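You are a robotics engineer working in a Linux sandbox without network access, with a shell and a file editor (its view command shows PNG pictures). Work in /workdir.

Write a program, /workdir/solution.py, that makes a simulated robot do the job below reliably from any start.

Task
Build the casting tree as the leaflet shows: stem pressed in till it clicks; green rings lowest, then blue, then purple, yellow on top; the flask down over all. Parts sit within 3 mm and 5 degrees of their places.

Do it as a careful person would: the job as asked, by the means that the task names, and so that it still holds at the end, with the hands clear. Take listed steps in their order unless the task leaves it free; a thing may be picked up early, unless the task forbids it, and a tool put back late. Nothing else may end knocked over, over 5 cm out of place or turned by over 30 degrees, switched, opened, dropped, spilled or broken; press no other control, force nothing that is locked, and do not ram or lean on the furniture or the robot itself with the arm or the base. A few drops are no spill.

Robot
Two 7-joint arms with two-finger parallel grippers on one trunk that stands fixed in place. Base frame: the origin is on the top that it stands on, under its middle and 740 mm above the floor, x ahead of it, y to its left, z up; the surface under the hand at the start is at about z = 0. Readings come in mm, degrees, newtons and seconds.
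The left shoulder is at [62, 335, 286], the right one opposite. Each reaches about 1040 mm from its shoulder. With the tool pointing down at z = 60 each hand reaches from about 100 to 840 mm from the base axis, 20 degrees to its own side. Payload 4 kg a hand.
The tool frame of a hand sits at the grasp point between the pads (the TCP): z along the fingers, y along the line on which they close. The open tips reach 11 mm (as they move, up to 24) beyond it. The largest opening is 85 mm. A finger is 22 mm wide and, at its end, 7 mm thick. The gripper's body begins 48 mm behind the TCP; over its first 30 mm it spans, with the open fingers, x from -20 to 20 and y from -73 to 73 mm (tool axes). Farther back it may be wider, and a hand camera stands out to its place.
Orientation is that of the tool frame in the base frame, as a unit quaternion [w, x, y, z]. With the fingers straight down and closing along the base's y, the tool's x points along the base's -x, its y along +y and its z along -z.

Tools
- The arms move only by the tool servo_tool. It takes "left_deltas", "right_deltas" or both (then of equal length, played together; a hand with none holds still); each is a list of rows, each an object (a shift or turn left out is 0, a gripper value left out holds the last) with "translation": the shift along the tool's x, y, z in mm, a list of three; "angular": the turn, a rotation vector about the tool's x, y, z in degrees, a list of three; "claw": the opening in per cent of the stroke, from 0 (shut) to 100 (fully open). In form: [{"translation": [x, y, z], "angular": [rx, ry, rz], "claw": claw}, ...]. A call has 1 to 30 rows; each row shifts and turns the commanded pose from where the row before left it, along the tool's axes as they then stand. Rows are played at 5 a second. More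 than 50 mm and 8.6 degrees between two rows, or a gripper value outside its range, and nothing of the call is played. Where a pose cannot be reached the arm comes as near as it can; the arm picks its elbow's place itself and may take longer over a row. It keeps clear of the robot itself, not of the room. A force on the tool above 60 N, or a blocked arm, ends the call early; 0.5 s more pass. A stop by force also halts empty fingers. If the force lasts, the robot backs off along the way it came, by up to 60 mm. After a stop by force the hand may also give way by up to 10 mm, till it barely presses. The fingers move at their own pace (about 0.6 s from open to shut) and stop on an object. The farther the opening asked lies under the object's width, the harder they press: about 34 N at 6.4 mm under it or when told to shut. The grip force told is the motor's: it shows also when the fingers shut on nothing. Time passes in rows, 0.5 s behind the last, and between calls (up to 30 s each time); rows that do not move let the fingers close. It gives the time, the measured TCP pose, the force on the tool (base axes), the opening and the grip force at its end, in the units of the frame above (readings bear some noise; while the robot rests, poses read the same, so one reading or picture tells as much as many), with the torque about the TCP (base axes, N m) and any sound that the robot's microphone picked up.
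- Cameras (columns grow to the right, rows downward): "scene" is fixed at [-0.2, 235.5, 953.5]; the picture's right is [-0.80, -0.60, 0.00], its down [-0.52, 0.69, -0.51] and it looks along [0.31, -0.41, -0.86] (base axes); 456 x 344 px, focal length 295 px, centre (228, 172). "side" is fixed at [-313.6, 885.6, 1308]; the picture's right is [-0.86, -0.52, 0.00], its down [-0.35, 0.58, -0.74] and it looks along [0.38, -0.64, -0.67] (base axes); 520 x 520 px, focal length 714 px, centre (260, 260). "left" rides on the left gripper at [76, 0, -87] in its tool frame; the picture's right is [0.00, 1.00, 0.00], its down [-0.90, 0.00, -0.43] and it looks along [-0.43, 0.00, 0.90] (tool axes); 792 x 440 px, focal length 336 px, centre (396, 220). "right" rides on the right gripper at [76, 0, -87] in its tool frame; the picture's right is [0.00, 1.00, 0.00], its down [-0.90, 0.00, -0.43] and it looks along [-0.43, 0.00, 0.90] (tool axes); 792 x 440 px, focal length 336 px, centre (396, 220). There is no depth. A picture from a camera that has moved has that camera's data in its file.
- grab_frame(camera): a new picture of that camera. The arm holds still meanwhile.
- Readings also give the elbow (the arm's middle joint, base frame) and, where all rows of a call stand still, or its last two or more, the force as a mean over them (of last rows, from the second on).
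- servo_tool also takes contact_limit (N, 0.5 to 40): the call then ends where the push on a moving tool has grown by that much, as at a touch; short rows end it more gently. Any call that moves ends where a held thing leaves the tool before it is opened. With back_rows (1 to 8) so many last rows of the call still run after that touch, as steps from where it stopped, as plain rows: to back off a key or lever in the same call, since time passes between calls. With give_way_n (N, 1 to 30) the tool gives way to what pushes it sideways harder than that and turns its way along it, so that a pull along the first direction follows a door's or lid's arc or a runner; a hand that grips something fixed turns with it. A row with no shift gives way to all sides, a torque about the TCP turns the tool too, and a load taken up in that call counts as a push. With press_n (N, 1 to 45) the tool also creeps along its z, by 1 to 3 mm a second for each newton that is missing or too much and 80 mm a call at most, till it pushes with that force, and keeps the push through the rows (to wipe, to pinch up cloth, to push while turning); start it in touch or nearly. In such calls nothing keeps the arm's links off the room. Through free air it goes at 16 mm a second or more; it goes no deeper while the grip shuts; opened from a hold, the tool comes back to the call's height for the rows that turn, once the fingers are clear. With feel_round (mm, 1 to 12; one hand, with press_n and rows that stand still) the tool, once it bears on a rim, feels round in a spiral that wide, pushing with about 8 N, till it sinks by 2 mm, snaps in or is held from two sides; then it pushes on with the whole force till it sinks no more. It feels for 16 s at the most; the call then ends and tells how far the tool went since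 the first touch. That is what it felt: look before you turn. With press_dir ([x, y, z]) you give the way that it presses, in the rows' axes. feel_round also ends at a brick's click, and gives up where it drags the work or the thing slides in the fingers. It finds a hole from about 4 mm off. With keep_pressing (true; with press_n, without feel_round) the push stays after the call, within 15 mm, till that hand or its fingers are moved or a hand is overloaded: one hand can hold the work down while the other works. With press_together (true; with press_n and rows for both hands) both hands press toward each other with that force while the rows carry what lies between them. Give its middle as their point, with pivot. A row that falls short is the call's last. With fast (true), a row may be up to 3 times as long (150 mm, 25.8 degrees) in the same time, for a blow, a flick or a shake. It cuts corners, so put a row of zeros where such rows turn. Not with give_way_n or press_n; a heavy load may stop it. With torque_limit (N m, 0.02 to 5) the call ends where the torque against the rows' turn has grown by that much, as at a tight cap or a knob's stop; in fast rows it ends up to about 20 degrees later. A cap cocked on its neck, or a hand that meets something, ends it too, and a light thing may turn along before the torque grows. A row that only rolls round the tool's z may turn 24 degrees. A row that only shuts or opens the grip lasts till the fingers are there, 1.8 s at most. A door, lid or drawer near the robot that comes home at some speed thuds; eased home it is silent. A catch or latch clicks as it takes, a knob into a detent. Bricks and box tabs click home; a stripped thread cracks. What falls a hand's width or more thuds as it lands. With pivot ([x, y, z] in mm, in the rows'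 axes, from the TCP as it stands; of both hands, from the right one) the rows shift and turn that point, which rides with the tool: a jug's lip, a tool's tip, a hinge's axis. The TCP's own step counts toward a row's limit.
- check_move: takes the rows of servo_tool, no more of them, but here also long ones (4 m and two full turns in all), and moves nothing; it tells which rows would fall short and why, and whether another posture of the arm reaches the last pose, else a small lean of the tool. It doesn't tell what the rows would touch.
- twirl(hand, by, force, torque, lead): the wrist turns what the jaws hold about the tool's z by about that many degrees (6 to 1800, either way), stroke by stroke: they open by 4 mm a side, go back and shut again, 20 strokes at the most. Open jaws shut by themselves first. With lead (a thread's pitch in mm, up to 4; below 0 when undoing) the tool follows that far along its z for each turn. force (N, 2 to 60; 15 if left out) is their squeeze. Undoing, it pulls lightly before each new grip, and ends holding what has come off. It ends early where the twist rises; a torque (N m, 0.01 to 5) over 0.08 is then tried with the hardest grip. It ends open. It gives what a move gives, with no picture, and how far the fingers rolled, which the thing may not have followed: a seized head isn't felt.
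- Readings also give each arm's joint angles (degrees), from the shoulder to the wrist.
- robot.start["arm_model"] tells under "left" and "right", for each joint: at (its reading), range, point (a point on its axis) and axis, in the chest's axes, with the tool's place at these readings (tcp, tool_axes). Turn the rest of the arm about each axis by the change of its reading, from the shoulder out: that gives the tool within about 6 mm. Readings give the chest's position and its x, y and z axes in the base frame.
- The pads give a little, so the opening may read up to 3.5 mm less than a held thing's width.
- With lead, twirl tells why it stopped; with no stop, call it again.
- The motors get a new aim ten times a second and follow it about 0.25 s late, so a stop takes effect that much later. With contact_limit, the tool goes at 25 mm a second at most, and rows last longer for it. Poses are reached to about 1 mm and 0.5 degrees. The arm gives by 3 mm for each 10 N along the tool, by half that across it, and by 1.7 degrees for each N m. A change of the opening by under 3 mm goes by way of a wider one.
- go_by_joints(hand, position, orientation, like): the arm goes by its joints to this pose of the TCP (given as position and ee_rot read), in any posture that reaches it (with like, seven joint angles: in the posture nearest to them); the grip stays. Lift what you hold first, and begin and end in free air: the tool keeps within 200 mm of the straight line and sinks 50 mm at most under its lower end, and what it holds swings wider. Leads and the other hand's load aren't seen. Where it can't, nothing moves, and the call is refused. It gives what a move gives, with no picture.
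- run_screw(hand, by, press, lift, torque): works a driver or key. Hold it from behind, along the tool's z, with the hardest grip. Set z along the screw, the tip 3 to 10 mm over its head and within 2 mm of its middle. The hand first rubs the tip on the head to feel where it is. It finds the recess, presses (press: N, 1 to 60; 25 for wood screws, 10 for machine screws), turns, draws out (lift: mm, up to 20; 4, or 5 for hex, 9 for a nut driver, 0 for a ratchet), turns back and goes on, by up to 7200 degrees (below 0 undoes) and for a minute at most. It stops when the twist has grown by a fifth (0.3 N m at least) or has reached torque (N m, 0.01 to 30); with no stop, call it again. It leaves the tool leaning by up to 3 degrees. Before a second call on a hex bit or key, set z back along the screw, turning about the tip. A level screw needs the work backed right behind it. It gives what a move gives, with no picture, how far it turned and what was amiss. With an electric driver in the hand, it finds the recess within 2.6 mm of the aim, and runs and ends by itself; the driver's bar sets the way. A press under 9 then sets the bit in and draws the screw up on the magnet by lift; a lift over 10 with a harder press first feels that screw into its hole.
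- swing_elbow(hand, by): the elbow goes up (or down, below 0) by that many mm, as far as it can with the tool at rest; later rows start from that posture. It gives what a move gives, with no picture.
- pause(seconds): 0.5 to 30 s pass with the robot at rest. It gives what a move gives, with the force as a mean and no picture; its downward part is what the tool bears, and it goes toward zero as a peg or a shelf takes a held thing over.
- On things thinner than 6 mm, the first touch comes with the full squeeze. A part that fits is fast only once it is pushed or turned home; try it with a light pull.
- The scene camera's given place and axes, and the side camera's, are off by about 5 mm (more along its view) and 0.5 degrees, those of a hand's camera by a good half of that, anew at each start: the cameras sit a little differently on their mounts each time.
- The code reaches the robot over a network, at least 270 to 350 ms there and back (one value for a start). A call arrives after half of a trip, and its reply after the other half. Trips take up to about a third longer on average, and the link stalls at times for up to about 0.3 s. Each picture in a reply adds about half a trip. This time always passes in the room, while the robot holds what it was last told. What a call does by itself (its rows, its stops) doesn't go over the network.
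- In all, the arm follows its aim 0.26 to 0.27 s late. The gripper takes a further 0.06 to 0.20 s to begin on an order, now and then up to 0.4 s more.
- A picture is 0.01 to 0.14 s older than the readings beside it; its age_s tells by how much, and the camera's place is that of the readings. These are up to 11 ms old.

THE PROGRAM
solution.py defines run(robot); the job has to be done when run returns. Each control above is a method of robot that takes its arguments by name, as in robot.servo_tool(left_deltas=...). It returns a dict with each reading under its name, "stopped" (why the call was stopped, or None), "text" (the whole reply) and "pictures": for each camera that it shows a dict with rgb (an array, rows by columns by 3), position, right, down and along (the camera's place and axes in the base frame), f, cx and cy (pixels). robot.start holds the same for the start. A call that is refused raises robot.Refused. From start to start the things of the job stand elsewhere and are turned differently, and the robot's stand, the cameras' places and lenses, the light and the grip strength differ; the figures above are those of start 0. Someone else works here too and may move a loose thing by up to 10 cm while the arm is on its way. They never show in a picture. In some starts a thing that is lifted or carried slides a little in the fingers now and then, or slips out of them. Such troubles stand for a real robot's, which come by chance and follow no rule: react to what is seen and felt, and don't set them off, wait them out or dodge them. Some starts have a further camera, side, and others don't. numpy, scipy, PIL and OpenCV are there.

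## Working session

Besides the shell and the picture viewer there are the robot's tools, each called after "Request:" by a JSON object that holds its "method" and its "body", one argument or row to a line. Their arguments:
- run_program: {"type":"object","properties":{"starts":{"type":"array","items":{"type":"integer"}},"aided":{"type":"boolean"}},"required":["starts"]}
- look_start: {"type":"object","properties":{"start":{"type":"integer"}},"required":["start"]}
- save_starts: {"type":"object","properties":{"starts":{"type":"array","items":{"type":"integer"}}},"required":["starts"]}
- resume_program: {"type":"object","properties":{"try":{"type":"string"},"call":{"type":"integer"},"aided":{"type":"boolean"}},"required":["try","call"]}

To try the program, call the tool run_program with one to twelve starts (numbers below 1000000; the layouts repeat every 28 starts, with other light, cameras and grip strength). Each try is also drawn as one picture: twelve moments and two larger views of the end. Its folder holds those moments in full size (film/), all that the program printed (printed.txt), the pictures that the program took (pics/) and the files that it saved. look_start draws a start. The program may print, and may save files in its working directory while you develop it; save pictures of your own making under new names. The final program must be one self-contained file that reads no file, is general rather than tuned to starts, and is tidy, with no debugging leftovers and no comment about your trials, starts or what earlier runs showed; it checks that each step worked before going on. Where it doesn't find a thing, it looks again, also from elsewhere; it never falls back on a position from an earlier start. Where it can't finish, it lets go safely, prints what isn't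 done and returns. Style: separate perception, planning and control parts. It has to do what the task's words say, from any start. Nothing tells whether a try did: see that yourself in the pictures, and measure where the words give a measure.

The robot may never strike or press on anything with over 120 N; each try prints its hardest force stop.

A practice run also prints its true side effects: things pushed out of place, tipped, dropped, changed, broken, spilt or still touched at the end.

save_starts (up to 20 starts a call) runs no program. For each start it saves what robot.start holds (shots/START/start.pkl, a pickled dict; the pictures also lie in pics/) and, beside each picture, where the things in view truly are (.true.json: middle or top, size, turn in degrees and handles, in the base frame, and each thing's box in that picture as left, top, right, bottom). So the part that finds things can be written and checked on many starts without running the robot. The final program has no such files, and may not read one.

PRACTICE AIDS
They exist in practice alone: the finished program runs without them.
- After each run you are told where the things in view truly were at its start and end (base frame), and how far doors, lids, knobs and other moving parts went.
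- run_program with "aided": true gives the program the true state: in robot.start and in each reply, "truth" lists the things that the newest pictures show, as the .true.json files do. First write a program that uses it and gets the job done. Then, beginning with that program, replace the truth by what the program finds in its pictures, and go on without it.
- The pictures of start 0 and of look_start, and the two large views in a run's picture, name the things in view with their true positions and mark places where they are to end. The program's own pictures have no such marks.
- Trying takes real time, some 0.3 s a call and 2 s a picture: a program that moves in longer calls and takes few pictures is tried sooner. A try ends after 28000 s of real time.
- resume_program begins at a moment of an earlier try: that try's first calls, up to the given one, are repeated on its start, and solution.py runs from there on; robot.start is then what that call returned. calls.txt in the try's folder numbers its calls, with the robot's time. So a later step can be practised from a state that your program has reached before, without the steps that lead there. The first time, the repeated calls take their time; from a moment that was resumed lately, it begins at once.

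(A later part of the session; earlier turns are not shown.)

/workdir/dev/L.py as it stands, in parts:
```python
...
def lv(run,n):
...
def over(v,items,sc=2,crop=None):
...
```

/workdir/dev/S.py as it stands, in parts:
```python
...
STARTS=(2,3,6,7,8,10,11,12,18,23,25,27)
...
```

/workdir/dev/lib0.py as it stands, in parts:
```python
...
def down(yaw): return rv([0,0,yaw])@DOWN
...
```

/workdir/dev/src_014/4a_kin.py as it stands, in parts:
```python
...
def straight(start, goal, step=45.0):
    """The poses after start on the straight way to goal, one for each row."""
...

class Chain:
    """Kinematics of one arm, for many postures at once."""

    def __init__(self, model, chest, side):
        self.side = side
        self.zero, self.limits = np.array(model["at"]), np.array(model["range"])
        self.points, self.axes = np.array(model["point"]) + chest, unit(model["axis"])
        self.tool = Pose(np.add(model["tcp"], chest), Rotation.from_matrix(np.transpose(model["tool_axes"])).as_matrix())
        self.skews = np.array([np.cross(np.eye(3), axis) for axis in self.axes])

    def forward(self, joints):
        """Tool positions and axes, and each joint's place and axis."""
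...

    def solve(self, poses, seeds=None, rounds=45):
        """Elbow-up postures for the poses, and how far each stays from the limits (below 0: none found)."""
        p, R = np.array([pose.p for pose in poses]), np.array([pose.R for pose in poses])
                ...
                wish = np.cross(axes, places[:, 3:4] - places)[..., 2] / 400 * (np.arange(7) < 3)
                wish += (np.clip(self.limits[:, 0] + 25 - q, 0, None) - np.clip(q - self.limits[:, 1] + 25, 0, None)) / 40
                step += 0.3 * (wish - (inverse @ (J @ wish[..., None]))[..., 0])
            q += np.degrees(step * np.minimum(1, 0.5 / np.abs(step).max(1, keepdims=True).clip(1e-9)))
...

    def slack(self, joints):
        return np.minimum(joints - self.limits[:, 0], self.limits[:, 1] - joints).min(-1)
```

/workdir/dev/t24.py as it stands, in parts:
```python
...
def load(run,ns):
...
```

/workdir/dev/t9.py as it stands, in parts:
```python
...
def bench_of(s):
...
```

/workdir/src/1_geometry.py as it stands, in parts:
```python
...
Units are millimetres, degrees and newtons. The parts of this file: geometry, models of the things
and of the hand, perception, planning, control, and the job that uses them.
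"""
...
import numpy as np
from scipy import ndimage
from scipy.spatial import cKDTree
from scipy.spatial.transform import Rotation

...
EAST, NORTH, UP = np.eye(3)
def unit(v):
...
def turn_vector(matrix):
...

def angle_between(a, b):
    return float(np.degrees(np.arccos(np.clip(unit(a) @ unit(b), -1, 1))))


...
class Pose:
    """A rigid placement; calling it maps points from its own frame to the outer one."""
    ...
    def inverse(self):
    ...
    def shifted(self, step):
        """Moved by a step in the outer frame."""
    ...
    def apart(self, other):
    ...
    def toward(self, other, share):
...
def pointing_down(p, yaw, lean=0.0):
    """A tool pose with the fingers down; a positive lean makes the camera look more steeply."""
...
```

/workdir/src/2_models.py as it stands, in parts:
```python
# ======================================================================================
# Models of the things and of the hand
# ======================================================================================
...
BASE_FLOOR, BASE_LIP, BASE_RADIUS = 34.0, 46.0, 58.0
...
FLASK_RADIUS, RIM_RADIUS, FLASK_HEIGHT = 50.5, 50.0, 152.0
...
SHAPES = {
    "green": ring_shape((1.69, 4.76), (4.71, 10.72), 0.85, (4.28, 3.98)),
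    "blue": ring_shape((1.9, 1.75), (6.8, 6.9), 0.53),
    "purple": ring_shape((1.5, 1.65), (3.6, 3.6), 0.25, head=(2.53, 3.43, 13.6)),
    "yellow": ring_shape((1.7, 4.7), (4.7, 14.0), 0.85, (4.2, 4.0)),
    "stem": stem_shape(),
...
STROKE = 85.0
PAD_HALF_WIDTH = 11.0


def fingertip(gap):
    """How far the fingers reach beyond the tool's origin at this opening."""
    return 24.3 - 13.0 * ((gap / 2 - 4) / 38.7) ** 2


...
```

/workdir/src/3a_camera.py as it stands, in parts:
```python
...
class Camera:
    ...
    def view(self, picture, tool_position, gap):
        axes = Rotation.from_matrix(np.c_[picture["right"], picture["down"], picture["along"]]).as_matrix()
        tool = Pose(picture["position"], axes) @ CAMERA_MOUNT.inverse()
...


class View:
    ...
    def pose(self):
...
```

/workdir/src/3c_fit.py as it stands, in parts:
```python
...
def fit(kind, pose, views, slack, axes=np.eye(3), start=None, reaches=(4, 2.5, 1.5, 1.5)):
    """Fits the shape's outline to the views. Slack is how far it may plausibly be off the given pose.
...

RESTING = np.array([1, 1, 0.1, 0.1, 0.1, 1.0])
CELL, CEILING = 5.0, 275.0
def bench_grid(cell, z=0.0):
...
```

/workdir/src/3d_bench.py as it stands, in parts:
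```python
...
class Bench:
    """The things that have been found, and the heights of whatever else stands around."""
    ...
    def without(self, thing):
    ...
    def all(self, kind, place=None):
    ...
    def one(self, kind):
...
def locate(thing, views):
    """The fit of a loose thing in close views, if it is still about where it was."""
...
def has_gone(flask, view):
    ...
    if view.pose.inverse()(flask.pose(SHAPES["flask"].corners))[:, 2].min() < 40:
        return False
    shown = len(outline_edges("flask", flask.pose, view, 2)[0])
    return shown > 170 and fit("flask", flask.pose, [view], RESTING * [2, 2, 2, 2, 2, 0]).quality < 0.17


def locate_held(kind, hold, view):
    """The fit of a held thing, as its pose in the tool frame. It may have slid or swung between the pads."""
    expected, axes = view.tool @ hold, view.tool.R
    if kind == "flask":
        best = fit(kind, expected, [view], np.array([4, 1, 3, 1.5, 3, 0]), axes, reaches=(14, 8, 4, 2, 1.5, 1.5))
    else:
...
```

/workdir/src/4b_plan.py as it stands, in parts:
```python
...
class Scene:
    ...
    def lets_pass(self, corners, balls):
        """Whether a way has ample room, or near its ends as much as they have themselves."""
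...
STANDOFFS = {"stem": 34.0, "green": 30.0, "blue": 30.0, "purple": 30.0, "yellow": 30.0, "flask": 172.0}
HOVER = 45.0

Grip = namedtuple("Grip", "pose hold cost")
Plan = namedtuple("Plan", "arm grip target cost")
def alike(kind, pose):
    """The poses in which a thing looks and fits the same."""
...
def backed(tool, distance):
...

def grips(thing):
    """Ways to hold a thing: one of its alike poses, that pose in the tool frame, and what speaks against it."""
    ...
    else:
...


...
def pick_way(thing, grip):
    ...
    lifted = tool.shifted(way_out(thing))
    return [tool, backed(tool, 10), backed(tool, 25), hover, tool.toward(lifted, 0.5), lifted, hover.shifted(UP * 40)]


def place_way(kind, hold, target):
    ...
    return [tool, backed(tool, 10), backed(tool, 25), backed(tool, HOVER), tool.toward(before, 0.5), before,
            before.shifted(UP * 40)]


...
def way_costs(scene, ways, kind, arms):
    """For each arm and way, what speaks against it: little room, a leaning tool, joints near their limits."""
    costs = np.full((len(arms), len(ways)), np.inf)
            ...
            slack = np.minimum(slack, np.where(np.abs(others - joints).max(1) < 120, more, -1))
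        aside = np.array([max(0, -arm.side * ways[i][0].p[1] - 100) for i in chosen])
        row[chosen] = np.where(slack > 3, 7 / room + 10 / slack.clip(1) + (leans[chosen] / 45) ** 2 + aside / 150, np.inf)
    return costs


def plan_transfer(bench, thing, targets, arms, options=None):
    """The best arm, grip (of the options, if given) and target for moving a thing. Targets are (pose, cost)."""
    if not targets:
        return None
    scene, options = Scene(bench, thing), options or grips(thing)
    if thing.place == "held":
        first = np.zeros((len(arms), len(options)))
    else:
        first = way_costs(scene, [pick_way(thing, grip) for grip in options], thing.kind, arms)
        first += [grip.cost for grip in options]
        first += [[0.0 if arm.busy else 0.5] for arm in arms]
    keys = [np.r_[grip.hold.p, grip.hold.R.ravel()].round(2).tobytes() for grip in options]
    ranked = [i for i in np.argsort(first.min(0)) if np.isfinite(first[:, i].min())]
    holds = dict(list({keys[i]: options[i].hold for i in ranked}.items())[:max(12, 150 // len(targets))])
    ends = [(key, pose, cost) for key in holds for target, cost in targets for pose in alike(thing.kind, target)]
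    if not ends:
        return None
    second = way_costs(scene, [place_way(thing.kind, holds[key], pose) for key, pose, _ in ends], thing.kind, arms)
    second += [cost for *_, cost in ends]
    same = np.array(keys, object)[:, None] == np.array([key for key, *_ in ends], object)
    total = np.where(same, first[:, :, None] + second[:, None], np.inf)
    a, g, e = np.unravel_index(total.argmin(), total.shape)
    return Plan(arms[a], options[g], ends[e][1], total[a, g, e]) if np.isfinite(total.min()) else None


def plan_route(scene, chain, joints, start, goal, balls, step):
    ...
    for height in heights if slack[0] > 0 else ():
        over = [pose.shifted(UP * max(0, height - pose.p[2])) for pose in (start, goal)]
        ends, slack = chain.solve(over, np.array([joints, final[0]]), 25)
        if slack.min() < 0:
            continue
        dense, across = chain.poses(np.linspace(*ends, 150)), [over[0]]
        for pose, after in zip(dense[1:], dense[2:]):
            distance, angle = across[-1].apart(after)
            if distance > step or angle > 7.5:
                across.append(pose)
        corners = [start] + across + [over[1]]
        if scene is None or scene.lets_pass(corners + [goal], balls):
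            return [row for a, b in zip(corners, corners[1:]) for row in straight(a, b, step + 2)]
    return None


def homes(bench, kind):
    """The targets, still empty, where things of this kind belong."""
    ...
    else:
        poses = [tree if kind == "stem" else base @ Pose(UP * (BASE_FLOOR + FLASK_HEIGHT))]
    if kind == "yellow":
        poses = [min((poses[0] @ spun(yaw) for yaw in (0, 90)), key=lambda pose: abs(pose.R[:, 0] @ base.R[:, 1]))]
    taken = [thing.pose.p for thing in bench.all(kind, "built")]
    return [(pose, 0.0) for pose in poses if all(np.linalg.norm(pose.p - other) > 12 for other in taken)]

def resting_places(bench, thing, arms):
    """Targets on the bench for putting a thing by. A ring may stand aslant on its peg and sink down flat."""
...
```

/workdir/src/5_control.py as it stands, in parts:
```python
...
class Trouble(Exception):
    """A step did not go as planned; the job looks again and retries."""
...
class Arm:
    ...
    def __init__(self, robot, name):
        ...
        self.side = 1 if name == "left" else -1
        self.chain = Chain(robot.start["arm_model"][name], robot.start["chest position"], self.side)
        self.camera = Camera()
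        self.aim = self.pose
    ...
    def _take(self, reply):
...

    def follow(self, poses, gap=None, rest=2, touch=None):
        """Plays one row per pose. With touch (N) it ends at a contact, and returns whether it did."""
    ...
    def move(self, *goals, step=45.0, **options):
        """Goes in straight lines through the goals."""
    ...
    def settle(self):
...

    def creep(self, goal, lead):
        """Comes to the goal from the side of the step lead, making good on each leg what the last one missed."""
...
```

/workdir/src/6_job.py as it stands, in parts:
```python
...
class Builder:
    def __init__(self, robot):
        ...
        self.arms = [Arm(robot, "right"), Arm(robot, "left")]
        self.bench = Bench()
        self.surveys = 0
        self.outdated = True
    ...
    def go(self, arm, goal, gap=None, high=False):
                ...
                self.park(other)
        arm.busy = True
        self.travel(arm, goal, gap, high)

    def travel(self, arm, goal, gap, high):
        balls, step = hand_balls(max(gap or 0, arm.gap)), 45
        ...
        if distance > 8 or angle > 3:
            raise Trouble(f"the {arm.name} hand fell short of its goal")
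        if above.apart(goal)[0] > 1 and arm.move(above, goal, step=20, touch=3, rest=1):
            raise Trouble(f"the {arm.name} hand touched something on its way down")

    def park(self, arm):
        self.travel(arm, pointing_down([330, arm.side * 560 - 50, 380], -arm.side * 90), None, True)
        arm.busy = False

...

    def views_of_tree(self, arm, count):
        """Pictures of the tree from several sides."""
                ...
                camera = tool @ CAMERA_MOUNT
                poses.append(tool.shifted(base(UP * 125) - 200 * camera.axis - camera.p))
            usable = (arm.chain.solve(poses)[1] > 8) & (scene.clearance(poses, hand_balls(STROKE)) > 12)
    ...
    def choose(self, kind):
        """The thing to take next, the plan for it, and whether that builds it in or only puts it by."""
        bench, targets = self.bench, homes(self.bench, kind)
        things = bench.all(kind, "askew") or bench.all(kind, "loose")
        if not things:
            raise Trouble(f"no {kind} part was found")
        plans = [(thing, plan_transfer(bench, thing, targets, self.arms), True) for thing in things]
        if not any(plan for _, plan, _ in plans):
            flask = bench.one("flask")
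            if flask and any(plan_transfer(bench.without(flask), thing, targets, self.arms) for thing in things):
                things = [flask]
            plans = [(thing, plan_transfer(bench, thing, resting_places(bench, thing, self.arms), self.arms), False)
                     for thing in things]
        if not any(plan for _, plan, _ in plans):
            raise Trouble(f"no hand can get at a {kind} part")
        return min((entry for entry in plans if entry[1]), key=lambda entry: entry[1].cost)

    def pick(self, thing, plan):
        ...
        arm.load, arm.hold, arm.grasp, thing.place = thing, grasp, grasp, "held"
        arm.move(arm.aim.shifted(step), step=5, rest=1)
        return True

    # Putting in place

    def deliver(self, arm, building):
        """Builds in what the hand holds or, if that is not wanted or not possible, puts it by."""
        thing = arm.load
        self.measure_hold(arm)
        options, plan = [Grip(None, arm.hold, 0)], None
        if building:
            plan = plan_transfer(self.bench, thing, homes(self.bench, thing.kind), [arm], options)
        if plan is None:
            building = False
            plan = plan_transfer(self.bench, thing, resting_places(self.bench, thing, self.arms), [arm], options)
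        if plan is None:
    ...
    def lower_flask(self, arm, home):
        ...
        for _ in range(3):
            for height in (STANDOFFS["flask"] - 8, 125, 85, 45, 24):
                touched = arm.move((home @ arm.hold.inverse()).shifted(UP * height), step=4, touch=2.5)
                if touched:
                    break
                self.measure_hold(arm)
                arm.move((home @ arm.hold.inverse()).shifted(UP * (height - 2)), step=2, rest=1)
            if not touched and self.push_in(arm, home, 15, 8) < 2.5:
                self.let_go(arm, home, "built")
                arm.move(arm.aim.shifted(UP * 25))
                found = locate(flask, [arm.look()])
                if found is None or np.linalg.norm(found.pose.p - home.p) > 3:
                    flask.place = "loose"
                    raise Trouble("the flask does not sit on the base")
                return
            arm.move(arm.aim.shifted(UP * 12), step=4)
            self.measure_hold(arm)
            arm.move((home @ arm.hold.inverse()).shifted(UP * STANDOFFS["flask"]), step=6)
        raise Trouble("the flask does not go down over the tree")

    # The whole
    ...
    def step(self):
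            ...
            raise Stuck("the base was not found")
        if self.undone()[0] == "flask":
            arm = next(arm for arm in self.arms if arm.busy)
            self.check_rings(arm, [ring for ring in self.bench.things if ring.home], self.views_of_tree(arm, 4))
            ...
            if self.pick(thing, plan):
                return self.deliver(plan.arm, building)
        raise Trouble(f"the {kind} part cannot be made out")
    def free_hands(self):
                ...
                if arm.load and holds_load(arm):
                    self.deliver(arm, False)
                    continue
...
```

```bash
cd /workdir/dev && export OMP_NUM_THREADS=1 OPENBLAS_NUM_THREADS=1 && cat > t31.py <<'E'
from L import *
for run in sys.argv[1:]:
    first=None
    for f in sorted(glob.glob(f'/workdir/runs/{run}/v[0-9]*.pkl')):
        n=int(f[-7:-4]); v=lv(run,n)
        if not v.hold or v.hold[0][0]!='flask': first=None; continue
        if first is None: first=v.hold[0][1]; print('grasp',first.p,first.axis)
        r=locate_held('flask',first,v); P=v.tool@r.pose
        T=[t for t in v.truth or [] if t['name']=='casting flask']
        c=P(-UP*76); b=P(-UP*152)
        print(run,n,f'z{v.tool.p[2]:.0f} gap{v.gap} q{r.quality:.2f}','d',r.pose.p-first.p,turn_vector(r.pose.R@first.R.T),'doubt',r.doubt[:5],'bottom(tool)',r.pose(-UP*152)[:2].round(1), T and ('err',(c-T[0]['centre']).round(1),T[0]['tilt'],round(angle_between(P.axis,UP),1)))
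        if n>135: break
E
python3 t31.py 016_start2 016_start3 | cut -c1-260
```

```text
grasp [  0.18 -49.5   -4.54] [ 0.  0. -1.]
016_start2 88 z177 gap3.6 q0.71 d [-0.49  0.6  -0.03] [-0.6  -0.25 -0.  ] doubt [0.13 0.17 0.21 0.06 0.04] bottom(tool) [ -1.6 -47.4] ('err', array([0.3, 0.3, 0.7]), 1, 0.8)
016_start2 89 z343 gap3.6 q0.52 d [-0.6   0.74 -0.35] [-0.67 -0.09  0.  ] doubt [0.15 0.18 0.26 0.07 0.05] bottom(tool) [ -1.3 -47. ] ('err', array([-1. ,  0.6,  0.8]), 1, 1.3)
016_start2 90 z301 gap3.6 q0.55 d [-0.43  0.93 -0.94] [-0.62 -0.16  0.  ] doubt [0.15 0.16 0.3  0.07 0.05] bottom(tool) [ -1.3 -47. ] ('err', array([-1.2,  0.3,  1.1]), 2, 2.4)
016_start2 91 z262 gap3.6 q0.53 d [-0.37  1.11 -0.9 ] [-0.56 -0.16 -0.  ] doubt [0.15 0.17 0.36 0.07 0.05] bottom(tool) [ -1.2 -47. ] ('err', array([-0.7,  0.7,  0.9]), 2, 2.6)
016_start2 92 z254 gap3.6 q0.56 d [-0.52  0.8  -0.11] [-0.7  -0.09 -0.  ] doubt [0.16 0.18 0.4  0.07 0.05] bottom(tool) [ -1.2 -46.9] ('err', array([-0.3,  0.1,  0.4]), 2, 2.3)
016_start2 93 z340 gap3.6 q0.57 d [-0.57  0.63 -0.25] [-0.77  0.    0.  ] doubt [0.15 0.18 0.27 0.07 0.05] bottom(tool) [ -1.  -46.9] ('err', array([-0.5,  1. ,  0.5]), 2, 2.1)
016_start2 94 z302 gap3.6 q0.56 d [-0.58  0.75 -0.56] [-0.69 -0.    0.  ] doubt [0.15 0.18 0.31 0.07 0.05] bottom(tool) [ -1. -47.] ('err', array([-1. ,  0.3,  1.2]), 2, 2.2)
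016_start2 95 z262 gap3.6 q0.53 d [-0.4   1.15 -1.06] [-0.55 -0.06  0.  ] doubt [0.15 0.16 0.34 0.06 0.05] bottom(tool) [ -1. -47.] ('err', array([-0.5,  0.8,  0.9]), 2, 2.3)
016_start2 96 z222 gap3.6 q0.59 d [-0.61  0.86 -0.15] [-0.58 -0.01 -0.  ] doubt [0.16 0.18 0.4  0.07 0.05] bottom(tool) [ -1.1 -47.2] ('err', array([-0.7,  0.7,  0.2]), 2, 2.3)
016_start2 97 z205 gap3.6 q0.37 d [-0.69  0.37 -0.24] [ 0.05 -0.85  0.  ] doubt [0.15 0.17 0.26 0.08 0.07] bottom(tool) [ -3.4 -49.3] ('err', array([ 0.2, -0.8,  0.4]), 5, 6.1)
016_start2 98 z200 gap3.6 q0.42 d [-0.92 -0.35  0.83] [ 0.12 -0.93  0.  ] doubt [0.14 0.16 0.23 0.08 0.06] bottom(tool) [ -3.8 -50.2] ('err', array([ 1.1, -1.4,  0.2]), 8, 9.1)
016_start2 99 z348 gap3.6 q0.71 d [-1.09  0.49 -0.02] [-0.81  1.93 -0.  ] doubt [0.13 0.18 0.21 0.06 0.04] bottom(tool) [  3.6 -46.9] ('err', array([-1. ,  0.7,  0.1]), 8, 8.2)
016_start2 100 z310 gap3.6 q0.70 d [-1.06  0.73 -0.2 ] [-0.75  1.92 -0.  ] doubt [0.13 0.16 0.21 0.06 0.04] bottom(tool) [  3.6 -46.9] ('err', array([-0.3,  0.9,  0.1]), 9, 8.7)
016_start2 101 z305 gap3.6 q0.70 d [-1.04  0.67 -0.18] [-0.82  1.87 -0.  ] doubt [0.13 0.17 0.21 0.06 0.04] bottom(tool) [  3.5 -46.7] ('err', array([-1.3, -0. ,  0.2]), 9, 8.5)
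016_start2 102 z356 gap3.6 q0.71 d [-1.14  0.41  0.12] [-0.92  1.89 -0.  ] doubt [0.13 0.17 0.21 0.06 0.04] bottom(tool) [  3.4 -46.7] ('err', array([-0.7,  0.8,  0.6]), 9, 8.4)
016_start2 103 z325 gap3.6 q0.77 d [-1.3   0.39  0.28] [-0.74  1.82  0.  ] doubt [0.12 0.14 0.18 0.05 0.04] bottom(tool) [  3.1 -47.2] ('err', array([ 0.6,  0.6, -0.6]), 8, 7.5)
grasp [  0.43 -49.5   -3.48] [ 0.  0. -1.]
016_start2 149 z178 gap3.4 q0.75 d [0.97 0.3  0.5 ] [-0.87 -0.02  0.  ] doubt [0.13 0.16 0.22 0.05 0.04] bottom(tool) [  1.3 -47.3] ('err', array([ 0.7,  0.3, -0.2]), 1, 1.4)
grasp [ -0.42 -49.5   -3.44] [-0. -0. -1.]
016_start3 93 z177 gap3.5 q0.69 d [ 1.83  0.4  -0.5 ] [-0.38 -0.55 -0.  ] doubt [0.13 0.12 0.25 0.05 0.05] bottom(tool) [  0.3 -47.5] ('err', array([0.4, 0.8, 0.4]), 0, 0.4)
016_start3 94 z345 gap3.5 q0.80 d [ 1.87  0.46 -0.24] [-0.38 -0.49  0.  ] doubt [0.12 0.13 0.18 0.05 0.04] bottom(tool) [  0.5 -47.5] ('err', array([0.6, 1.1, 0.4]), 1, 0.8)
016_start3 95 z307 gap3.5 q0.79 d [ 1.89  0.47 -0.27] [-0.41 -0.48 -0.  ] doubt [0.12 0.13 0.18 0.05 0.04] bottom(tool) [  0.6 -47.4] ('err', array([ 0.7,  0.7, -0.4]), 1, 0.7)
016_start3 96 z266 gap3.5 q0.76 d [ 2.    0.66 -0.82] [-0.31 -0.52 -0.  ] doubt [0.12 0.13 0.2  0.05 0.04] bottom(tool) [  0.6 -47.5] ('err', array([1. , 0.5, 0.1]), 1, 0.6)
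016_start3 97 z226 gap3.5 q0.81 d [ 1.97  0.66 -0.71] [-0.3  -0.53 -0.  ] doubt [0.13 0.13 0.2  0.05 0.04] bottom(tool) [  0.5 -47.5] ('err', array([0.5, 0.4, 0.8]), 0, 0.2)
016_start3 98 z201 gap3.5 q0.75 d [ 1.94  0.61 -0.62] [-0.21 -0.56 -0.  ] doubt [0.12 0.13 0.18 0.05 0.04] bottom(tool) [  0.4 -47.8] ('err', array([0. , 1.1, 0.3]), 2, 2.3)
016_start3 99 z203 gap3.5 q0.83 d [ 1.8   0.55 -0.62] [-0.25 -0.17 -0.  ] doubt [0.12 0.12 0.17 0.05 0.04] bottom(tool) [  1.3 -47.7] ('err', array([0.5, 0.3, 0.4]), 3, 3.1)
016_start3 100 z337 gap3.5 q0.79 d [ 1.67  0.5  -0.21] [-0.38  0.02 -0.  ] doubt [0.12 0.13 0.17 0.05 0.04] bottom(tool) [  1.7 -47.4] ('err', array([ 0.4,  1.1, -0.2]), 5, 4.4)
016_start3 101 z298 gap3.5 q0.79 d [ 1.64  0.5  -0.31] [-0.28 -0.02  0.  ] doubt [0.12 0.13 0.18 0.05 0.04] bottom(tool) [  1.5 -47.7] ('err', array([0.1, 0.2, 0.2]), 3, 2.7)
016_start3 102 z307 gap3.5 q0.79 d [ 1.75  0.46 -0.19] [-0.34 -0.26  0.  ] doubt [0.12 0.13 0.18 0.05 0.04] bottom(tool) [  1.  -47.6] ('err', array([ 0. ,  0.4, -0.5]), 3, 2.9)
016_start3 103 z337 gap3.5 q0.81 d [ 1.73  0.48 -0.17] [-0.37 -0.23  0.  ] doubt [0.12 0.13 0.17 0.05 0.04] bottom(tool) [  1.1 -47.5] ('err', array([0.2, 0. , 0.1]), 3, 2.9)
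016_start3 104 z302 gap3.5 q0.78 d [ 1.8   0.48 -0.23] [-0.4  -0.23  0.  ] doubt [0.12 0.12 0.18 0.05 0.04] bottom(tool) [  1.1 -47.4] ('err', array([0.2, 1.1, 0.1]), 1, 1.1)
016_start3 105 z267 gap3.5 q0.78 d [ 1.86  0.57 -0.74] [-0.35 -0.26 -0.  ] doubt [0.12 0.13 0.19 0.05 0.04] bottom(tool) [  1.1 -47.4] ('err', array([0. , 0.2, 0.1]), 1, 0.7)
016_start3 106 z226 gap3.5 q0.79 d [ 1.88  0.69 -0.7 ] [-0.28 -0.27 -0.  ] doubt [0.13 0.13 0.2  0.05 0.04] bottom(tool) [  1.1 -47.5] ('err', array([0.2, 0.7, 0.6]), 0, 0.3)
016_start3 107 z206 gap3.5 q0.86 d [ 1.87  0.62 -0.65] [-0.29 -0.34 -0.  ] doubt [0.12 0.12 0.18 0.04 0.04] bottom(tool) [  0.9 -47.6] ('err', array([0.2, 0.5, 0.2]), 3, 2.7)
016_start3 108 z202 gap3.5 q0.70 d [ 1.8   0.45 -0.34] [ 0.15 -0.36 -0.  ] doubt [0.12 0.13 0.18 0.05 0.04] bottom(tool) [  0.8 -48.9] ('err', array([-0.5,  0.6, -0.2]), 5, 5.2)
016_start3 109 z356 gap3.5 q0.79 d [ 1.76  0.65 -0.25] [-0.32 -0.19  0.  ] doubt [0.12 0.13 0.17 0.05 0.04] bottom(tool) [  1.2 -47.5] ('err', array([ 0.1,  1. , -0.3]), 6, 6.1)
016_start3 110 z321 gap3.5 q0.77 d [ 1.87  0.64 -0.72] [-0.24 -0.28  0.  ] doubt [0.12 0.15 0.2  0.05 0.04] bottom(tool) [  1.1 -47.7] ('err', array([-0.4,  0.9,  0.7]), 0, 0.3)
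grasp [  0.37 -49.5   -3.65] [ 0. -0. -1.]
016_start3 141 z179 gap3.5 q0.70 d [-0.44  0.29  0.34] [-0.56 -0.15 -0.  ] doubt [0.14 0.14 0.24 0.05 0.04] bottom(tool) [ -0.8 -47.6] ('err', array([-0. ,  0.2, -0.3]), 1, 1.2)
```

```bash
cd /workdir/dev && export OMP_NUM_THREADS=1 OPENBLAS_NUM_THREADS=1 && cat t9.py | head -30; python3 - <<'E'
from t9 import *
import json
for s in STARTS:
    b,st=bench_of(s); free=(b.heights==0); xs=bench_grid(CELL)[...,0]
    far=np.where(free,xs,0).max(0)
    T=[t for f in glob.glob(f'/workdir/shots/{s}/pics/*.true.json') for t in json.load(open(f)) if 'leaflet' in t['name']]
    print(s,'far edge',np.percentile(far,[50,80,95]),'base',b.one('base').pose.p.round(),{t['name'][:8]:t.get('centre',t.get('middle')) for t in T})
E
```

```text
from S import *
class FakeArm:
    def __init__(s,st,n): s.name=n; s.side=1 if n=='left' else -1; s.chain=Chain(st['arm_model'][n],st['chest position'],s.side); s.busy=False
def bench_of(s):
    V,T,st=survey(s); fn=f'/workdir/dev/bench{s}.pkl'; b=Bench()
    if os.path.exists(fn):
        th,b.heights=pickle.load(open(fn,'rb')); b.things=[Thing(k,Pose(p,R),pl) for k,p,R,pl in th]
    else:
        b.take_stock(V); pickle.dump(([(t.kind,t.pose.p,t.pose.R,t.place) for t in b.things],b.heights),open(fn,'wb'))
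    return b,st
def lean(h): return round(np.degrees(np.arctan2(-h.axis[0],-h.axis[2])))
if __name__=='__main__':
  for s in map(int,sys.argv[1:]):
    b,st=bench_of(s); arms=[FakeArm(st,n) for n in('left','right')]; t0=time.time(); print(s,'missing',b.missing(),end=' ')
    base=b.one('base').pose; tree=base@Pose(UP*STEM_SEAT)
    for kind in list(COUNTS)[1:]:
        tg={'stem':[tree],'flask':[base@Pose(UP*186)]}.get(kind) or [tree@m@Pose(UP*20) for m in socket_mouths(kind)]
        print('\n  ',kind,end=' ')
        for th in b.all(kind):
            p=plan_transfer(b,th,[(t,0) for t in tg],arms)
            if p is None: print('NONE',end=' | '); th.pose=tg.pop(); th.place='built'; continue
            sc=Scene(b,th); ba=hand_balls(OPENINGS[kind]); w1=pick_way(th,p.grip); w2=place_way(kind,p.grip.hold,p.target); r=sc.room_along([w1,w2],ba)
            q=p.arm.chain.solve([w1[5]])[0][0]; th.place='held'; ro=plan_route(Scene(b,th),p.arm.chain,q,w1[5],w2[5],np.r_[hand_balls(WIDTHS[kind]),load_balls(kind,p.grip.hold)],45)
            print(f"{p.arm.name[0]} c{p.cost:.1f} g{lean(p.grip.hold)} {p.grip.hold.p[0]:.0f},{p.grip.hold.p[2]:.0f} t{angle_between(w2[0].axis,-UP):.0f} r{r[0]:.0f},{r[1]:.0f} h{max(x.p[2] for x in ro) if ro else -1:.0f}",end=' | ')
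            for a in arms: a.busy=a is p.arm
            tg=[t for t in tg if np.linalg.norm(t.p-p.target.p)>1]; th.pose=p.target; th.place='built'
    print(round(time.time()-t0))

def finished_tree(bench, thing):
    """The bench as it will be when it is this thing's turn."""Traceback (most recent call last):
  File "<stdin>", line 6, in <module>
TypeError: string indices must be integers, not 'str'
```

```bash
cd /workdir/dev && export OMP_NUM_THREADS=1 OPENBLAS_NUM_THREADS=1 && ls ../shots/2/pics; head -c 600 ../shots/2/pics/*scene.true.json; python3 - <<'E'
from t9 import *
import json
for s in STARTS:
    b,st=bench_of(s); free=(b.heights==0); xs=bench_grid(CELL)[...,0]
    far=np.where(free,xs,0).max(0); V,T,_=survey(s)
    print(s,'far edge',np.percentile(far,[50,80,95]),'base',b.one('base').pose.p.round(),{t['name'][:8]:t.get('centre') for t in T if 'leaflet' in t['name']})
E
```

```text
000_left.json
000_left.png
000_left.true.json
000_right.json
000_right.png
000_right.true.json
000_scene.json
000_scene.png
000_scene.true.json
000_side.json
000_side.png
000_side.true.json
{"time_s": 0.0, "things": [{"name": "signet ring pattern", "centre": [152.0, 87.0, 26.0], "size": [23.0, 11.0, 44.0], "yaw": -54.0, "tilt": 0, "foot_top_z": [4.0, 48.0], "box": [189, 255, 195, 265]}, {"name": "signet ring pattern", "centre": [172.0, 50.0, 26.0], "size": [23.0, 11.0, 44.0], "yaw": -66.0, "tilt": 0, "foot_top_z": [4.0, 48.0], "box": [197, 241, 204, 251]}, {"name": "signet ring pattern", "centre": [193.0, 14.0, 26.0], "size": [23.0, 11.0, 44.0], "yaw": -58.0, "tilt": 0, "foot_top_z": [4.0, 48.0], "box": [206, 227, 212, 238]}, {"name": "signet ring pattern", "centre": [214.0, -23.2 far edge [540. 685. 685.] base [ 350. -151.   -1.] {'casting ': [604.0, -123.0, 133.0]}
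3 far edge [510. 685. 685.] base [349. -50.  -1.] {'casting ': [603.0, -12.0, 133.0]}
6 far edge [530. 685. 685.] base [349. -50.  -1.] {'casting ': [616.0, -74.0, 133.0]}
7 far edge [685. 685. 685.] base [300.  -0.  -1.] {'casting ': [546.0, 133.0, 133.0]}
8 far edge [525. 685. 685.] base [350. -50.  -1.] {'casting ': [623.0, -50.0, 133.0]}
10 far edge [485. 685. 685.] base [299.   0.  -1.] {'casting ': [584.0, -27.0, 133.0]}
11 far edge [520. 685. 685.] base [349. -51.  -1.] {'casting ': [620.0, -74.0, 133.0]}
12 far edge [542.5 685.  685. ] base [ 349. -149.   -1.] {'casting ': [637.0, -153.0, 133.0]}
18 far edge [645. 645. 645.] base [249. -50.  -1.] {'casting ': [497.0, -54.0, 133.0]}
23 far edge [685. 685. 685.] base [299.   1.  -1.] {'casting ': [538.0, -47.0, 133.0]}
25 far edge [525. 685. 685.] base [349. -51.  -1.] {'casting ': [623.0, -6.0, 133.0]}
27 far edge [530. 685. 685.] base [349.  50.  -1.] {'casting ': [626.0, 64.0, 133.0]}
```

```bash
cd /workdir && python3 - <<'E'
import re
def sub(fn,a,b,cnt=1):
    s=open(fn).read(); assert s.count(a)>=1,(fn,a[:60]); assert cnt!=1 or s.count(a)==1,(fn,'multi',a[:60]); open(fn,'w').write(s.replace(a,b))
K='src/4a_kin.py'
sub(K,'''class Chain:
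    """Kinematics of one arm, for many postures at once."""

    def __init__(self, model, chest, side):
        self.side = side
        self.zero, self.limits = np.array(model["at"]), np.array(model["range"])
        self.points, self.axes = np.array(model["point"]) + chest, unit(model["axis"])
        self.tool = Pose(np.add(model["tcp"], chest), Rotation.from_matrix(np.transpose(model["tool_axes"])).as_matrix())
        self.skews = np.array([np.cross(np.eye(3), axis) for axis in self.axes])
''','''def distances(points, a, b):
    """From each point to the segment between a and b."""
    share = np.clip((points - a) @ (b - a) / ((b - a) @ (b - a)), 0, 1)
    return np.linalg.norm(points - a - share[..., None] * (b - a), axis=-1)


class Chain:
    """Kinematics of one arm, for many postures at once. Posts are the robot's parts that it must keep off."""

    def __init__(self, model, chest):
        self.zero, self.limits = np.array(model["at"]), np.array(model["range"])
        self.points, self.axes = np.array(model["point"]) + chest, unit(model["axis"])
        self.tool = Pose(np.add(model["tcp"], chest), upright(np.transpose(model["tool_axes"])))
        self.skews = np.array([np.cross(np.eye(3), axis) for axis in self.axes])
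        self.posts = [(*MAST, MAST_RADIUS), self.links(self.zero)[0]]
''')
sub(K,'''    def solve(self, poses, seeds=None, rounds=45):
        """Elbow-up postures for the poses, and how far each stays from the limits (below 0: none found)."""''','''    def links(self, joints):
        """The column, upper arm, forearm and hand in one posture, each as two ends and a radius."""
        at, _, places, _ = self.forward(joints)
        ends = [places[0, 0] * [1, 1, 0], *places[0, 1::2], at[0]]
        return [(a, b, LINK_RADIUS) for a, b in zip(ends, ends[1:])]

    def solve(self, poses, seeds=None, rounds=45):
        """Elbow-up postures for the poses, and the slack of each (below 0: none found)."""''')
sub(K,'''                wish += (np.clip(self.limits[:, 0] + 25 - q, 0, None) - np.clip(q - self.limits[:, 1] + 25, 0, None)) / 40
''','''                wish += (np.clip(q, self.limits[:, 0] + 25, self.limits[:, 1] - 25) - q) / 40
''')
sub(K,'''        return np.minimum(joints - self.limits[:, 0], self.limits[:, 1] - joints).min(-1)
''','''        """How many degrees each posture stays from the joints' limits and, at 2 mm a degree, from the posts."""
        at, R, places, _ = self.forward(joints)
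        forearm = np.linspace(places[:, 3], places[:, 5], 6, axis=1)
        points = np.concatenate([forearm, at[:, None] + HAND_CORE[:, :3] @ R.transpose(0, 2, 1)], 1)
        radii = np.r_[np.full(6, LINK_RADIUS), HAND_CORE[:, 3]]
        room = np.min([distances(points, a, b) - radii - radius for a, b, radius in self.posts], (0, 2))
        return np.minimum(np.minimum(joints - self.limits[:, 0], self.limits[:, 1] - joints).min(-1), room / 2)
''')
sub('src/1_geometry.py','''def angle_between(''','''def upright(matrix):
    """The rotation matrix nearest to a rounded one."""
    return Rotation.from_matrix(matrix).as_matrix()


def angle_between(''')
s=open('src/1_geometry.py').read().replace('def upright(','def squared_up('); open('src/1_geometry.py','w').write(s)
sub(K,'upright(np.transpose','squared_up(np.transpose')
sub('src/3a_camera.py','''Rotation.from_matrix(np.c_[picture["right"], picture["down"], picture["along"]]).as_matrix()''','''squared_up(np.c_[picture["right"], picture["down"], picture["along"]])''')
M='src/2_models.py'
sub(M,'''PAD_HALF_WIDTH = 11.0
''','''PAD_HALF_WIDTH = 11.0
HAND_CORE = np.array([[0, 0, 0, 25], [81, 0, -105, 30]] + [[0, 0, z, 46] for z in (-80, -140, -200, -255)], float)

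# The rest of the robot: the arms' links, and the mast between the arms that carries the scene camera.
LINK_RADIUS, MAST_RADIUS = 52.0, 28.0
MAST = np.array([[0.0, 0, 0], [-190, -25, 900]])
''')
sub(M,"# Models of the things and of the hand","# Models of the things and of the robot")
sub('src/1_geometry.py',"and of the hand, perception","and of the robot, perception")

P='src/4b_plan.py'
sub(P,'''    return [tool, backed(tool, 10), backed(tool, 25), hover, tool.toward(lifted, 0.5), lifted, hover.shifted(UP * 40)]
''','''    return [tool, backed(tool, 10), backed(tool, 25), hover, tool.toward(lifted, 0.5), lifted, aloft(hover)]
''')
sub(P,'''            before.shifted(UP * 40)]
''','''            aloft(before)]
''')
sub(P,'''def grips(thing):''','''def aloft(tool):
    """The pose over this one from which the hand comes down."""
    return tool.shifted(UP * max(30, FLASK_HEIGHT + 55 - tool.p[2]))


def grips(thing):''')
sub(P,'''    """For each arm and way, what speaks against it: little room, a leaning tool, joints near their limits."""''',
'''    """For each arm and way, what speaks against it: little room or slack, a leaning tool, earlier failures."""''')
sub(P,'''        aside = np.array([max(0, -arm.side * ways[i][0].p[1] - 100) for i in chosen])
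        row[chosen] = np.where(slack > 3, 7 / room + 10 / slack.clip(1) + (leans[chosen] / 45) ** 2 + aside / 150, np.inf)
    return costs


def plan_transfer(bench, thing, targets, arms, options=None):
    """The best arm, grip (of the options, if given) and target for moving a thing. Targets are (pose, cost)."""
    if not targets:
        return None
''','''        aside = np.array([max(0, -arm.side * ways[i][0].p[1] - 100) for i in chosen])
        failed = np.array([sum(much_the_same(ways[i][3], pose) for pose in arm.failures) for i in chosen])
        cost = 7 / room + 10 / slack.clip(1) + (leans[chosen] / 45) ** 2 + aside / 150 + 4 * failed
        row[chosen] = np.where(slack > 3, cost, np.inf)
    return costs


def much_the_same(a, b):
    return np.linalg.norm((a.p - b.p)[:2]) < 40 and a.apart(b)[1] < 14


def plan_transfer(bench, thing, targets, arms, options=None):
    """The best plan for moving a thing to any of the targets, if there is one."""
    return min(filter(None, plan_each(bench, thing, targets, arms, options)), key=lambda plan: plan.cost, default=None)


def plan_next(bench, things, targets, arms):
    """Shares out the targets among the things, and returns the easiest of these moves as (thing, plan)."""
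    plans = [plan_each(bench, thing, targets, arms) for thing in things]
    costs = np.array([[min(plan.cost, 29) if plan else 30 for plan in row] for row in plans])
    i, j = min(zip(*linear_sum_assignment(costs)), key=lambda pair: costs[pair])
    return (things[i], plans[i][j]) if plans[i][j] else None


def plan_each(bench, thing, targets, arms, options=None):
    """For each target (pose, cost), the best arm and grip (of the options, if given) for moving a thing there."""
    if not targets:
        return []
''')
sub(P,'''    ends = [(key, pose, cost) for key in holds for target, cost in targets for pose in alike(thing.kind, target)]
    if not ends:
        return None
    second = way_costs(scene, [place_way(thing.kind, holds[key], pose) for key, pose, _ in ends], thing.kind, arms)
    second += [cost for *_, cost in ends]
    same = np.array(keys, object)[:, None] == np.array([key for key, *_ in ends], object)
    total = np.where(same, first[:, :, None] + second[:, None], np.inf)
    a, g, e = np.unravel_index(total.argmin(), total.shape)
    return Plan(arms[a], options[g], ends[e][1], total[a, g, e]) if np.isfinite(total.min()) else None
''','''    if not holds:
        return [None] * len(targets)
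    plans = []
    for target, cost in targets:
        ends = [(key, pose) for key in holds for pose in alike(thing.kind, target)]
        second = way_costs(scene, [place_way(thing.kind, holds[key], pose) for key, pose in ends], thing.kind, arms)
        same = np.array(keys, object)[:, None] == np.array([key for key, _ in ends], object)
        total = np.where(same, first[:, :, None] + second[:, None] + cost, np.inf)
        a, g, e = np.unravel_index(total.argmin(), total.shape)
        plans.append(Plan(arms[a], options[g], ends[e][1], total[a, g, e]) if np.isfinite(total.min()) else None)
    return plans
''')
sub(P,'''        over = [pose.shifted(UP * max(0, height - pose.p[2])) for pose in (start, goal)]
        ends, slack = chain.solve(over, np.array([joints, final[0]]), 25)
        if slack.min() < 0:
            continue
        dense, across = chain.poses(np.linspace(*ends, 150)), [over[0]]
        for pose, after in zip(dense[1:], dense[2:]):
            distance, angle = across[-1].apart(after)
            if distance > step or angle > 7.5:
                across.append(pose)
        corners = [start] + across + [over[1]]
        if scene is None or scene.lets_pass(corners + [goal], balls):
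            return [row for a, b in zip(corners, corners[1:]) for row in straight(a, b, step + 2)]
    return None
''','''        (first, joints_a), (last, joints_b) = rise(chain, start, joints, height), rise(chain, goal, final[0], height)
        ahead = max(REACH_AHEAD, foremost(first, balls), foremost(last, balls))
        dense = [pose.shifted(-EAST * max(0, foremost(pose, balls) - ahead))
                 for pose in chain.poses(np.linspace(joints_a, joints_b, 150))]
        corners = [start, first]
        for pose, after in zip(dense[1:], dense[2:]):
            distance, angle = corners[-1].apart(after)
            if distance > step or angle > 7.5:
                corners.append(pose)
        corners.append(last)
        if scene is None or scene.lets_pass(corners + [goal], balls):
            return [row for a, b in zip(corners, corners[1:]) for row in straight(a, b, step + 2)]
    return None


def rise(chain, pose, joints, height):
    """The pose lifted as near to the height as the arm gets, and the posture there."""
    poses = [pose.shifted(UP * lift) for lift in np.linspace(max(0, height - pose.p[2]), 0, 8)]
    postures, slack = chain.solve(poses, joints, 25)
    best = np.argmax(np.r_[slack[:-1] > 2, True])
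    return poses[best], postures[best]


def foremost(pose, balls):
    return (pose(balls[:, :3])[:, 0] + balls[:, 3]).max()
''')
sub(P,'''HOVER = 45.0
''','''HOVER = 45.0
REACH_AHEAD = 600.0
''')
sub(P,'''    else:
        poses = [tree if kind == "stem" else base @ Pose(UP * (BASE_FLOOR + FLASK_HEIGHT))]
''','''    elif kind == "flask":
        poses = [Pose(np.r_[tree(SHAPES["stem"].middle)[:2], BASE_FLOOR + FLASK_HEIGHT])]
    else:
        poses = [tree]
''')
sub(P,'''    taken = [thing.pose.p for thing in bench.all(kind, "built")]
''','''    taken = [thing.pose.p for thing in bench.all(kind) if thing.place in ("built", "askew")]
''')
sub('src/1_geometry.py','''from scipy import ndimage
''','''from scipy import ndimage
from scipy.optimize import linear_sum_assignment
''')
F='src/3c_fit.py'
sub(F,"RESTING = np.array([1, 1, 0.1, 0.1, 0.1, 1.0])","RESTING = np.array([1, 1, 0.05, 0.002, 0.002, 1.0])")

C='src/5_control.py'
sub(C,'''robot.start["chest position"], self.side)
''','''robot.start["chest position"])
        self.parking = pointing_down([330, self.side * 560 - 50, 380], -self.side * 90)
        self.failures = []
''')
sub(C,'''    def creep(self''','''    def lift_elbow(self):
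        """Brings the arm back to the elbow-up posture that the plans reckon with."""
        postures = np.array([self.joints, self.chain.solve([self.pose], self.joints)[0][0]])
        now, wanted = self.chain.forward(postures)[2][:, 3]
        if np.linalg.norm(wanted - now) > 90 and wanted[2] - now[2] > 8:
            with contextlib.suppress(self.robot.Refused):
                self._take(self.robot.swing_elbow(hand=self.name, by=float(wanted[2] - now[2])))
                self.settle()

    def go_by_joints(self, goal):
        x, y, z, w = Rotation.from_matrix(goal.R).as_quat().tolist()
        self._take(self.robot.go_by_joints(hand=self.name, position=goal.p.tolist(), orientation=[w, x, y, z],
                                           like=self.chain.solve([goal])[0][0].tolist()))
        self.settle()

    def creep(self''')

J='src/6_job.py'
sub(J,'''        self.bench = Bench()
''','''        for arm, other in itertools.permutations(self.arms):
            arm.chain.posts += other.chain.links(other.chain.solve([other.parking])[0])
        self.bench = Bench()
''')
sub(J,'''        arm.busy = True
        self.travel(arm, goal, gap, high)
''','''        arm.busy = True
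        with arm.remembering_failure(goal):
            self.travel(arm, goal, gap, high)
''')
sub(C,'''    def follow(self''','''    @contextlib.contextmanager
    def remembering_failure(self, pose):
        """Notes the pose if the work from there fails, so that later plans prefer others."""
        try:
            yield
        except Trouble:
            self.failures.append(pose)
            raise

    def follow(self''')
sub(J,'''            raise Trouble(f"the {arm.name} hand fell short of its goal")
''','''            raise Trouble(f"the {arm.name} hand fell short of its goal")
        arm.lift_elbow()
''')
sub(J,'''        self.travel(arm, pointing_down([330, arm.side * 560 - 50, 380], -arm.side * 90), None, True)
''','''        try:
            self.travel(arm, arm.parking, None, True)
        except Trouble:
            if arm.aim.p[2] < CEILING:
                arm.move(arm.aim.shifted(UP * (CEILING + 20 - arm.aim.p[2])), step=20)
            arm.go_by_joints(arm.parking)
''')
sub(J,'''        bench, targets = self.bench, homes(self.bench, kind)
        things = bench.all(kind, "askew") or bench.all(kind, "loose")
        if not things:
            raise Trouble(f"no {kind} part was found")
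        plans = [(thing, plan_transfer(bench, thing, targets, self.arms), True) for thing in things]
        if not any(plan for _, plan, _ in plans):
            flask = bench.one("flask")
            if flask and any(plan_transfer(bench.without(flask), thing, targets, self.arms) for thing in things):
                things = [flask]
            plans = [(thing, plan_transfer(bench, thing, resting_places(bench, thing, self.arms), self.arms), False)
                     for thing in things]
        if not any(plan for _, plan, _ in plans):
            raise Trouble(f"no hand can get at a {kind} part")
        return min((entry for entry in plans if entry[1]), key=lambda entry: entry[1].cost)
''','''        bench, flask = self.bench, self.bench.one("flask")
        things = bench.all(kind, "askew")[:1] or bench.all(kind, "loose")
        if not things:
            raise Trouble(f"no {kind} part was found")
        targets = homes(bench.without(things[0]), kind)
        choice = plan_next(bench, things, targets, self.arms)
        if choice:
            return *choice, True
        if flask and kind != "flask" and plan_next(bench.without(flask), things, targets, self.arms):
            things = [flask]
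        choices = [(thing, plan_transfer(bench, thing, resting_places(bench, thing, self.arms), self.arms), False)
                   for thing in things]
        if not any(plan for _, plan, _ in choices):
            raise Trouble(f"no hand can get at a {kind} part")
        return min((choice for choice in choices if choice[1]), key=lambda choice: choice[1].cost)
''')
sub(J,'''            return False
        arm.creep(backed(tool, 24), -10 * tool.axis)
''','''            return False
        with arm.remembering_failure(backed(tool, HOVER)):
            self.take(arm, thing, hold)
        return True

    @staticmethod
    def take(arm, thing, hold):
        tool, kind = thing.pose @ hold.inverse(), thing.kind
        arm.creep(backed(tool, 24), -10 * tool.axis)
''')
sub(J,'''        arm.move(arm.aim.shifted(step), step=5, rest=1)
        return True
''','''        arm.move(arm.aim.shifted(step), step=5, rest=1)
''')
sub(J,'''    def deliver(self, arm, building):
        """Builds in what the hand holds or, if that is not wanted or not possible, puts it by."""
        thing = arm.load
        self.measure_hold(arm)
        options, plan = [Grip(None, arm.hold, 0)], None
        if building:
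            plan = plan_transfer(self.bench, thing, homes(self.bench, thing.kind), [arm], options)
        if plan is None:
            building = False
            plan''','''    def deliver(self, arm, home=None):
        """Builds in what the hand holds, best at this home. Without one, or where it cannot, it puts it by."""
        thing = arm.load
        self.measure_hold(arm)
        options = [Grip(None, arm.hold, 0)]
        targets = [(pose, 6.0 * (pose.apart(home)[0] > 5)) for pose, _ in homes(self.bench, thing.kind) if home]
        plan = plan_transfer(self.bench, thing, targets, [arm], options)
        building = plan is not None
        if not building:
            plan''')
sub(J,"return self.deliver(plan.arm, building)","return self.deliver(plan.arm, plan.target if building else None)")
sub(J,"self.deliver(arm, False)","self.deliver(arm)")
sub(J,'''            for height in (STANDOFFS["flask"] - 8, 125, 85, 45, 24):
                touched = arm.move((home @ arm.hold.inverse()).shifted(UP * height), step=4, touch=2.5)
                if touched:
                    break
                self.measure_hold(arm)
                arm.move((home @ arm.hold.inverse()).shifted(UP * (height - 2)), step=2, rest=1)
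            if not touched and self.push_in(arm, home, 15, 8) < 2.5:
                self.let_go(arm, home, "built")
                arm.move(arm.aim.shifted(UP * 25))
                found = locate(flask, [arm.look()])
                if found is None or np.linalg.norm(found.pose.p - home.p) > 3:
                    flask.place = "loose"
                    raise Trouble("the flask does not sit on the base")
                return
            arm.move(arm.aim.shifted(UP * 12), step=4)
            self.measure_hold(arm)
            arm.move((home @ arm.hold.inverse()).shifted(UP * STANDOFFS["flask"]), step=6)
        raise Trouble("the flask does not go down over the tree")
''','''            for height, next_height in ((STANDOFFS["flask"] - 6, 100), (96, 27)):
                self.measure_hold(arm)
                tool = home @ arm.hold.inverse()
                arm.creep(tool.shifted(UP * height), UP * 4)
                if arm.move(tool.shifted(UP * next_height), step=4, touch=2.5):
                    break
            else:
                self.measure_hold(arm)
                if self.push_in(arm, home, 16, 8) < 2.5:
                    self.let_go(arm, home, "built")
                    return self.check_flask(arm, flask)
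            arm.move(arm.aim.shifted(UP * 12), step=4)
            self.measure_hold(arm)
            arm.move((home @ arm.hold.inverse()).shifted(UP * STANDOFFS["flask"]), step=6)
        raise Trouble("the flask does not go down over the tree")

    def check_flask(self, arm, flask):
        views = [arm.look()]
        for _ in range(2):
            found = fit("flask", flask.pose, views, np.array([3, 3, 3, 1.5, 1.5, 0]), reaches=(10, 6, 3, 1.5, 1.5))
            if found.quality > 0.3 and np.linalg.norm(found.pose.p - flask.pose.p) < 2.8:
                return
            views += self.views_of_tree(arm, 2, 290)
        flask.pose, flask.place = (found.pose, "askew") if found.quality > 0.3 else (flask.pose, "loose")
        raise Trouble("the flask does not sit on the base")
''')
sub(J,'''    def views_of_tree(self, arm, count):''','''    def views_of_tree(self, arm, count, distance=200):''')
sub(J,"base(UP * 125) - 200 * camera.axis","base(UP * 125) - distance * camera.axis")
sub(J,'''        if self.undone()[0] == "flask":
''','''        if self.undone()[0] == "flask" and not self.bench.all("flask", "askew"):
''')
E
grep -n "locate\b" -n src/3d_bench.py; sed -n '/^def locate(/,/^def has_gone/p' src/3d_bench.py
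```

```text
93:def locate(thing, views):
def locate(thing, views):
    """The fit of a loose thing in close views, if it is still about where it was."""
    loose = thing.lying or thing.pose.axis[2] < 0.98
    slack = np.array([3, 3, 1, 3, 3, 8] if loose else [3, 3, 0.5, 1, 1, 8 * (thing.kind != "flask")])
    found = fit(thing.kind, thing.pose, views, slack, reaches=(6, 4, 2, 1.5, 1.5))
    if found.quality < 0.65 and thing.kind in RINGS:
        found = best_first([found, ring_at(thing.kind, thing.pose.p, views, 5)])[0]
    good = found.quality > (0.3 if thing.kind == "flask" else GOOD)
    return found if good and np.linalg.norm(found.pose.p - thing.pose.p) < 9 else None


def has_gone(flask, view):
```

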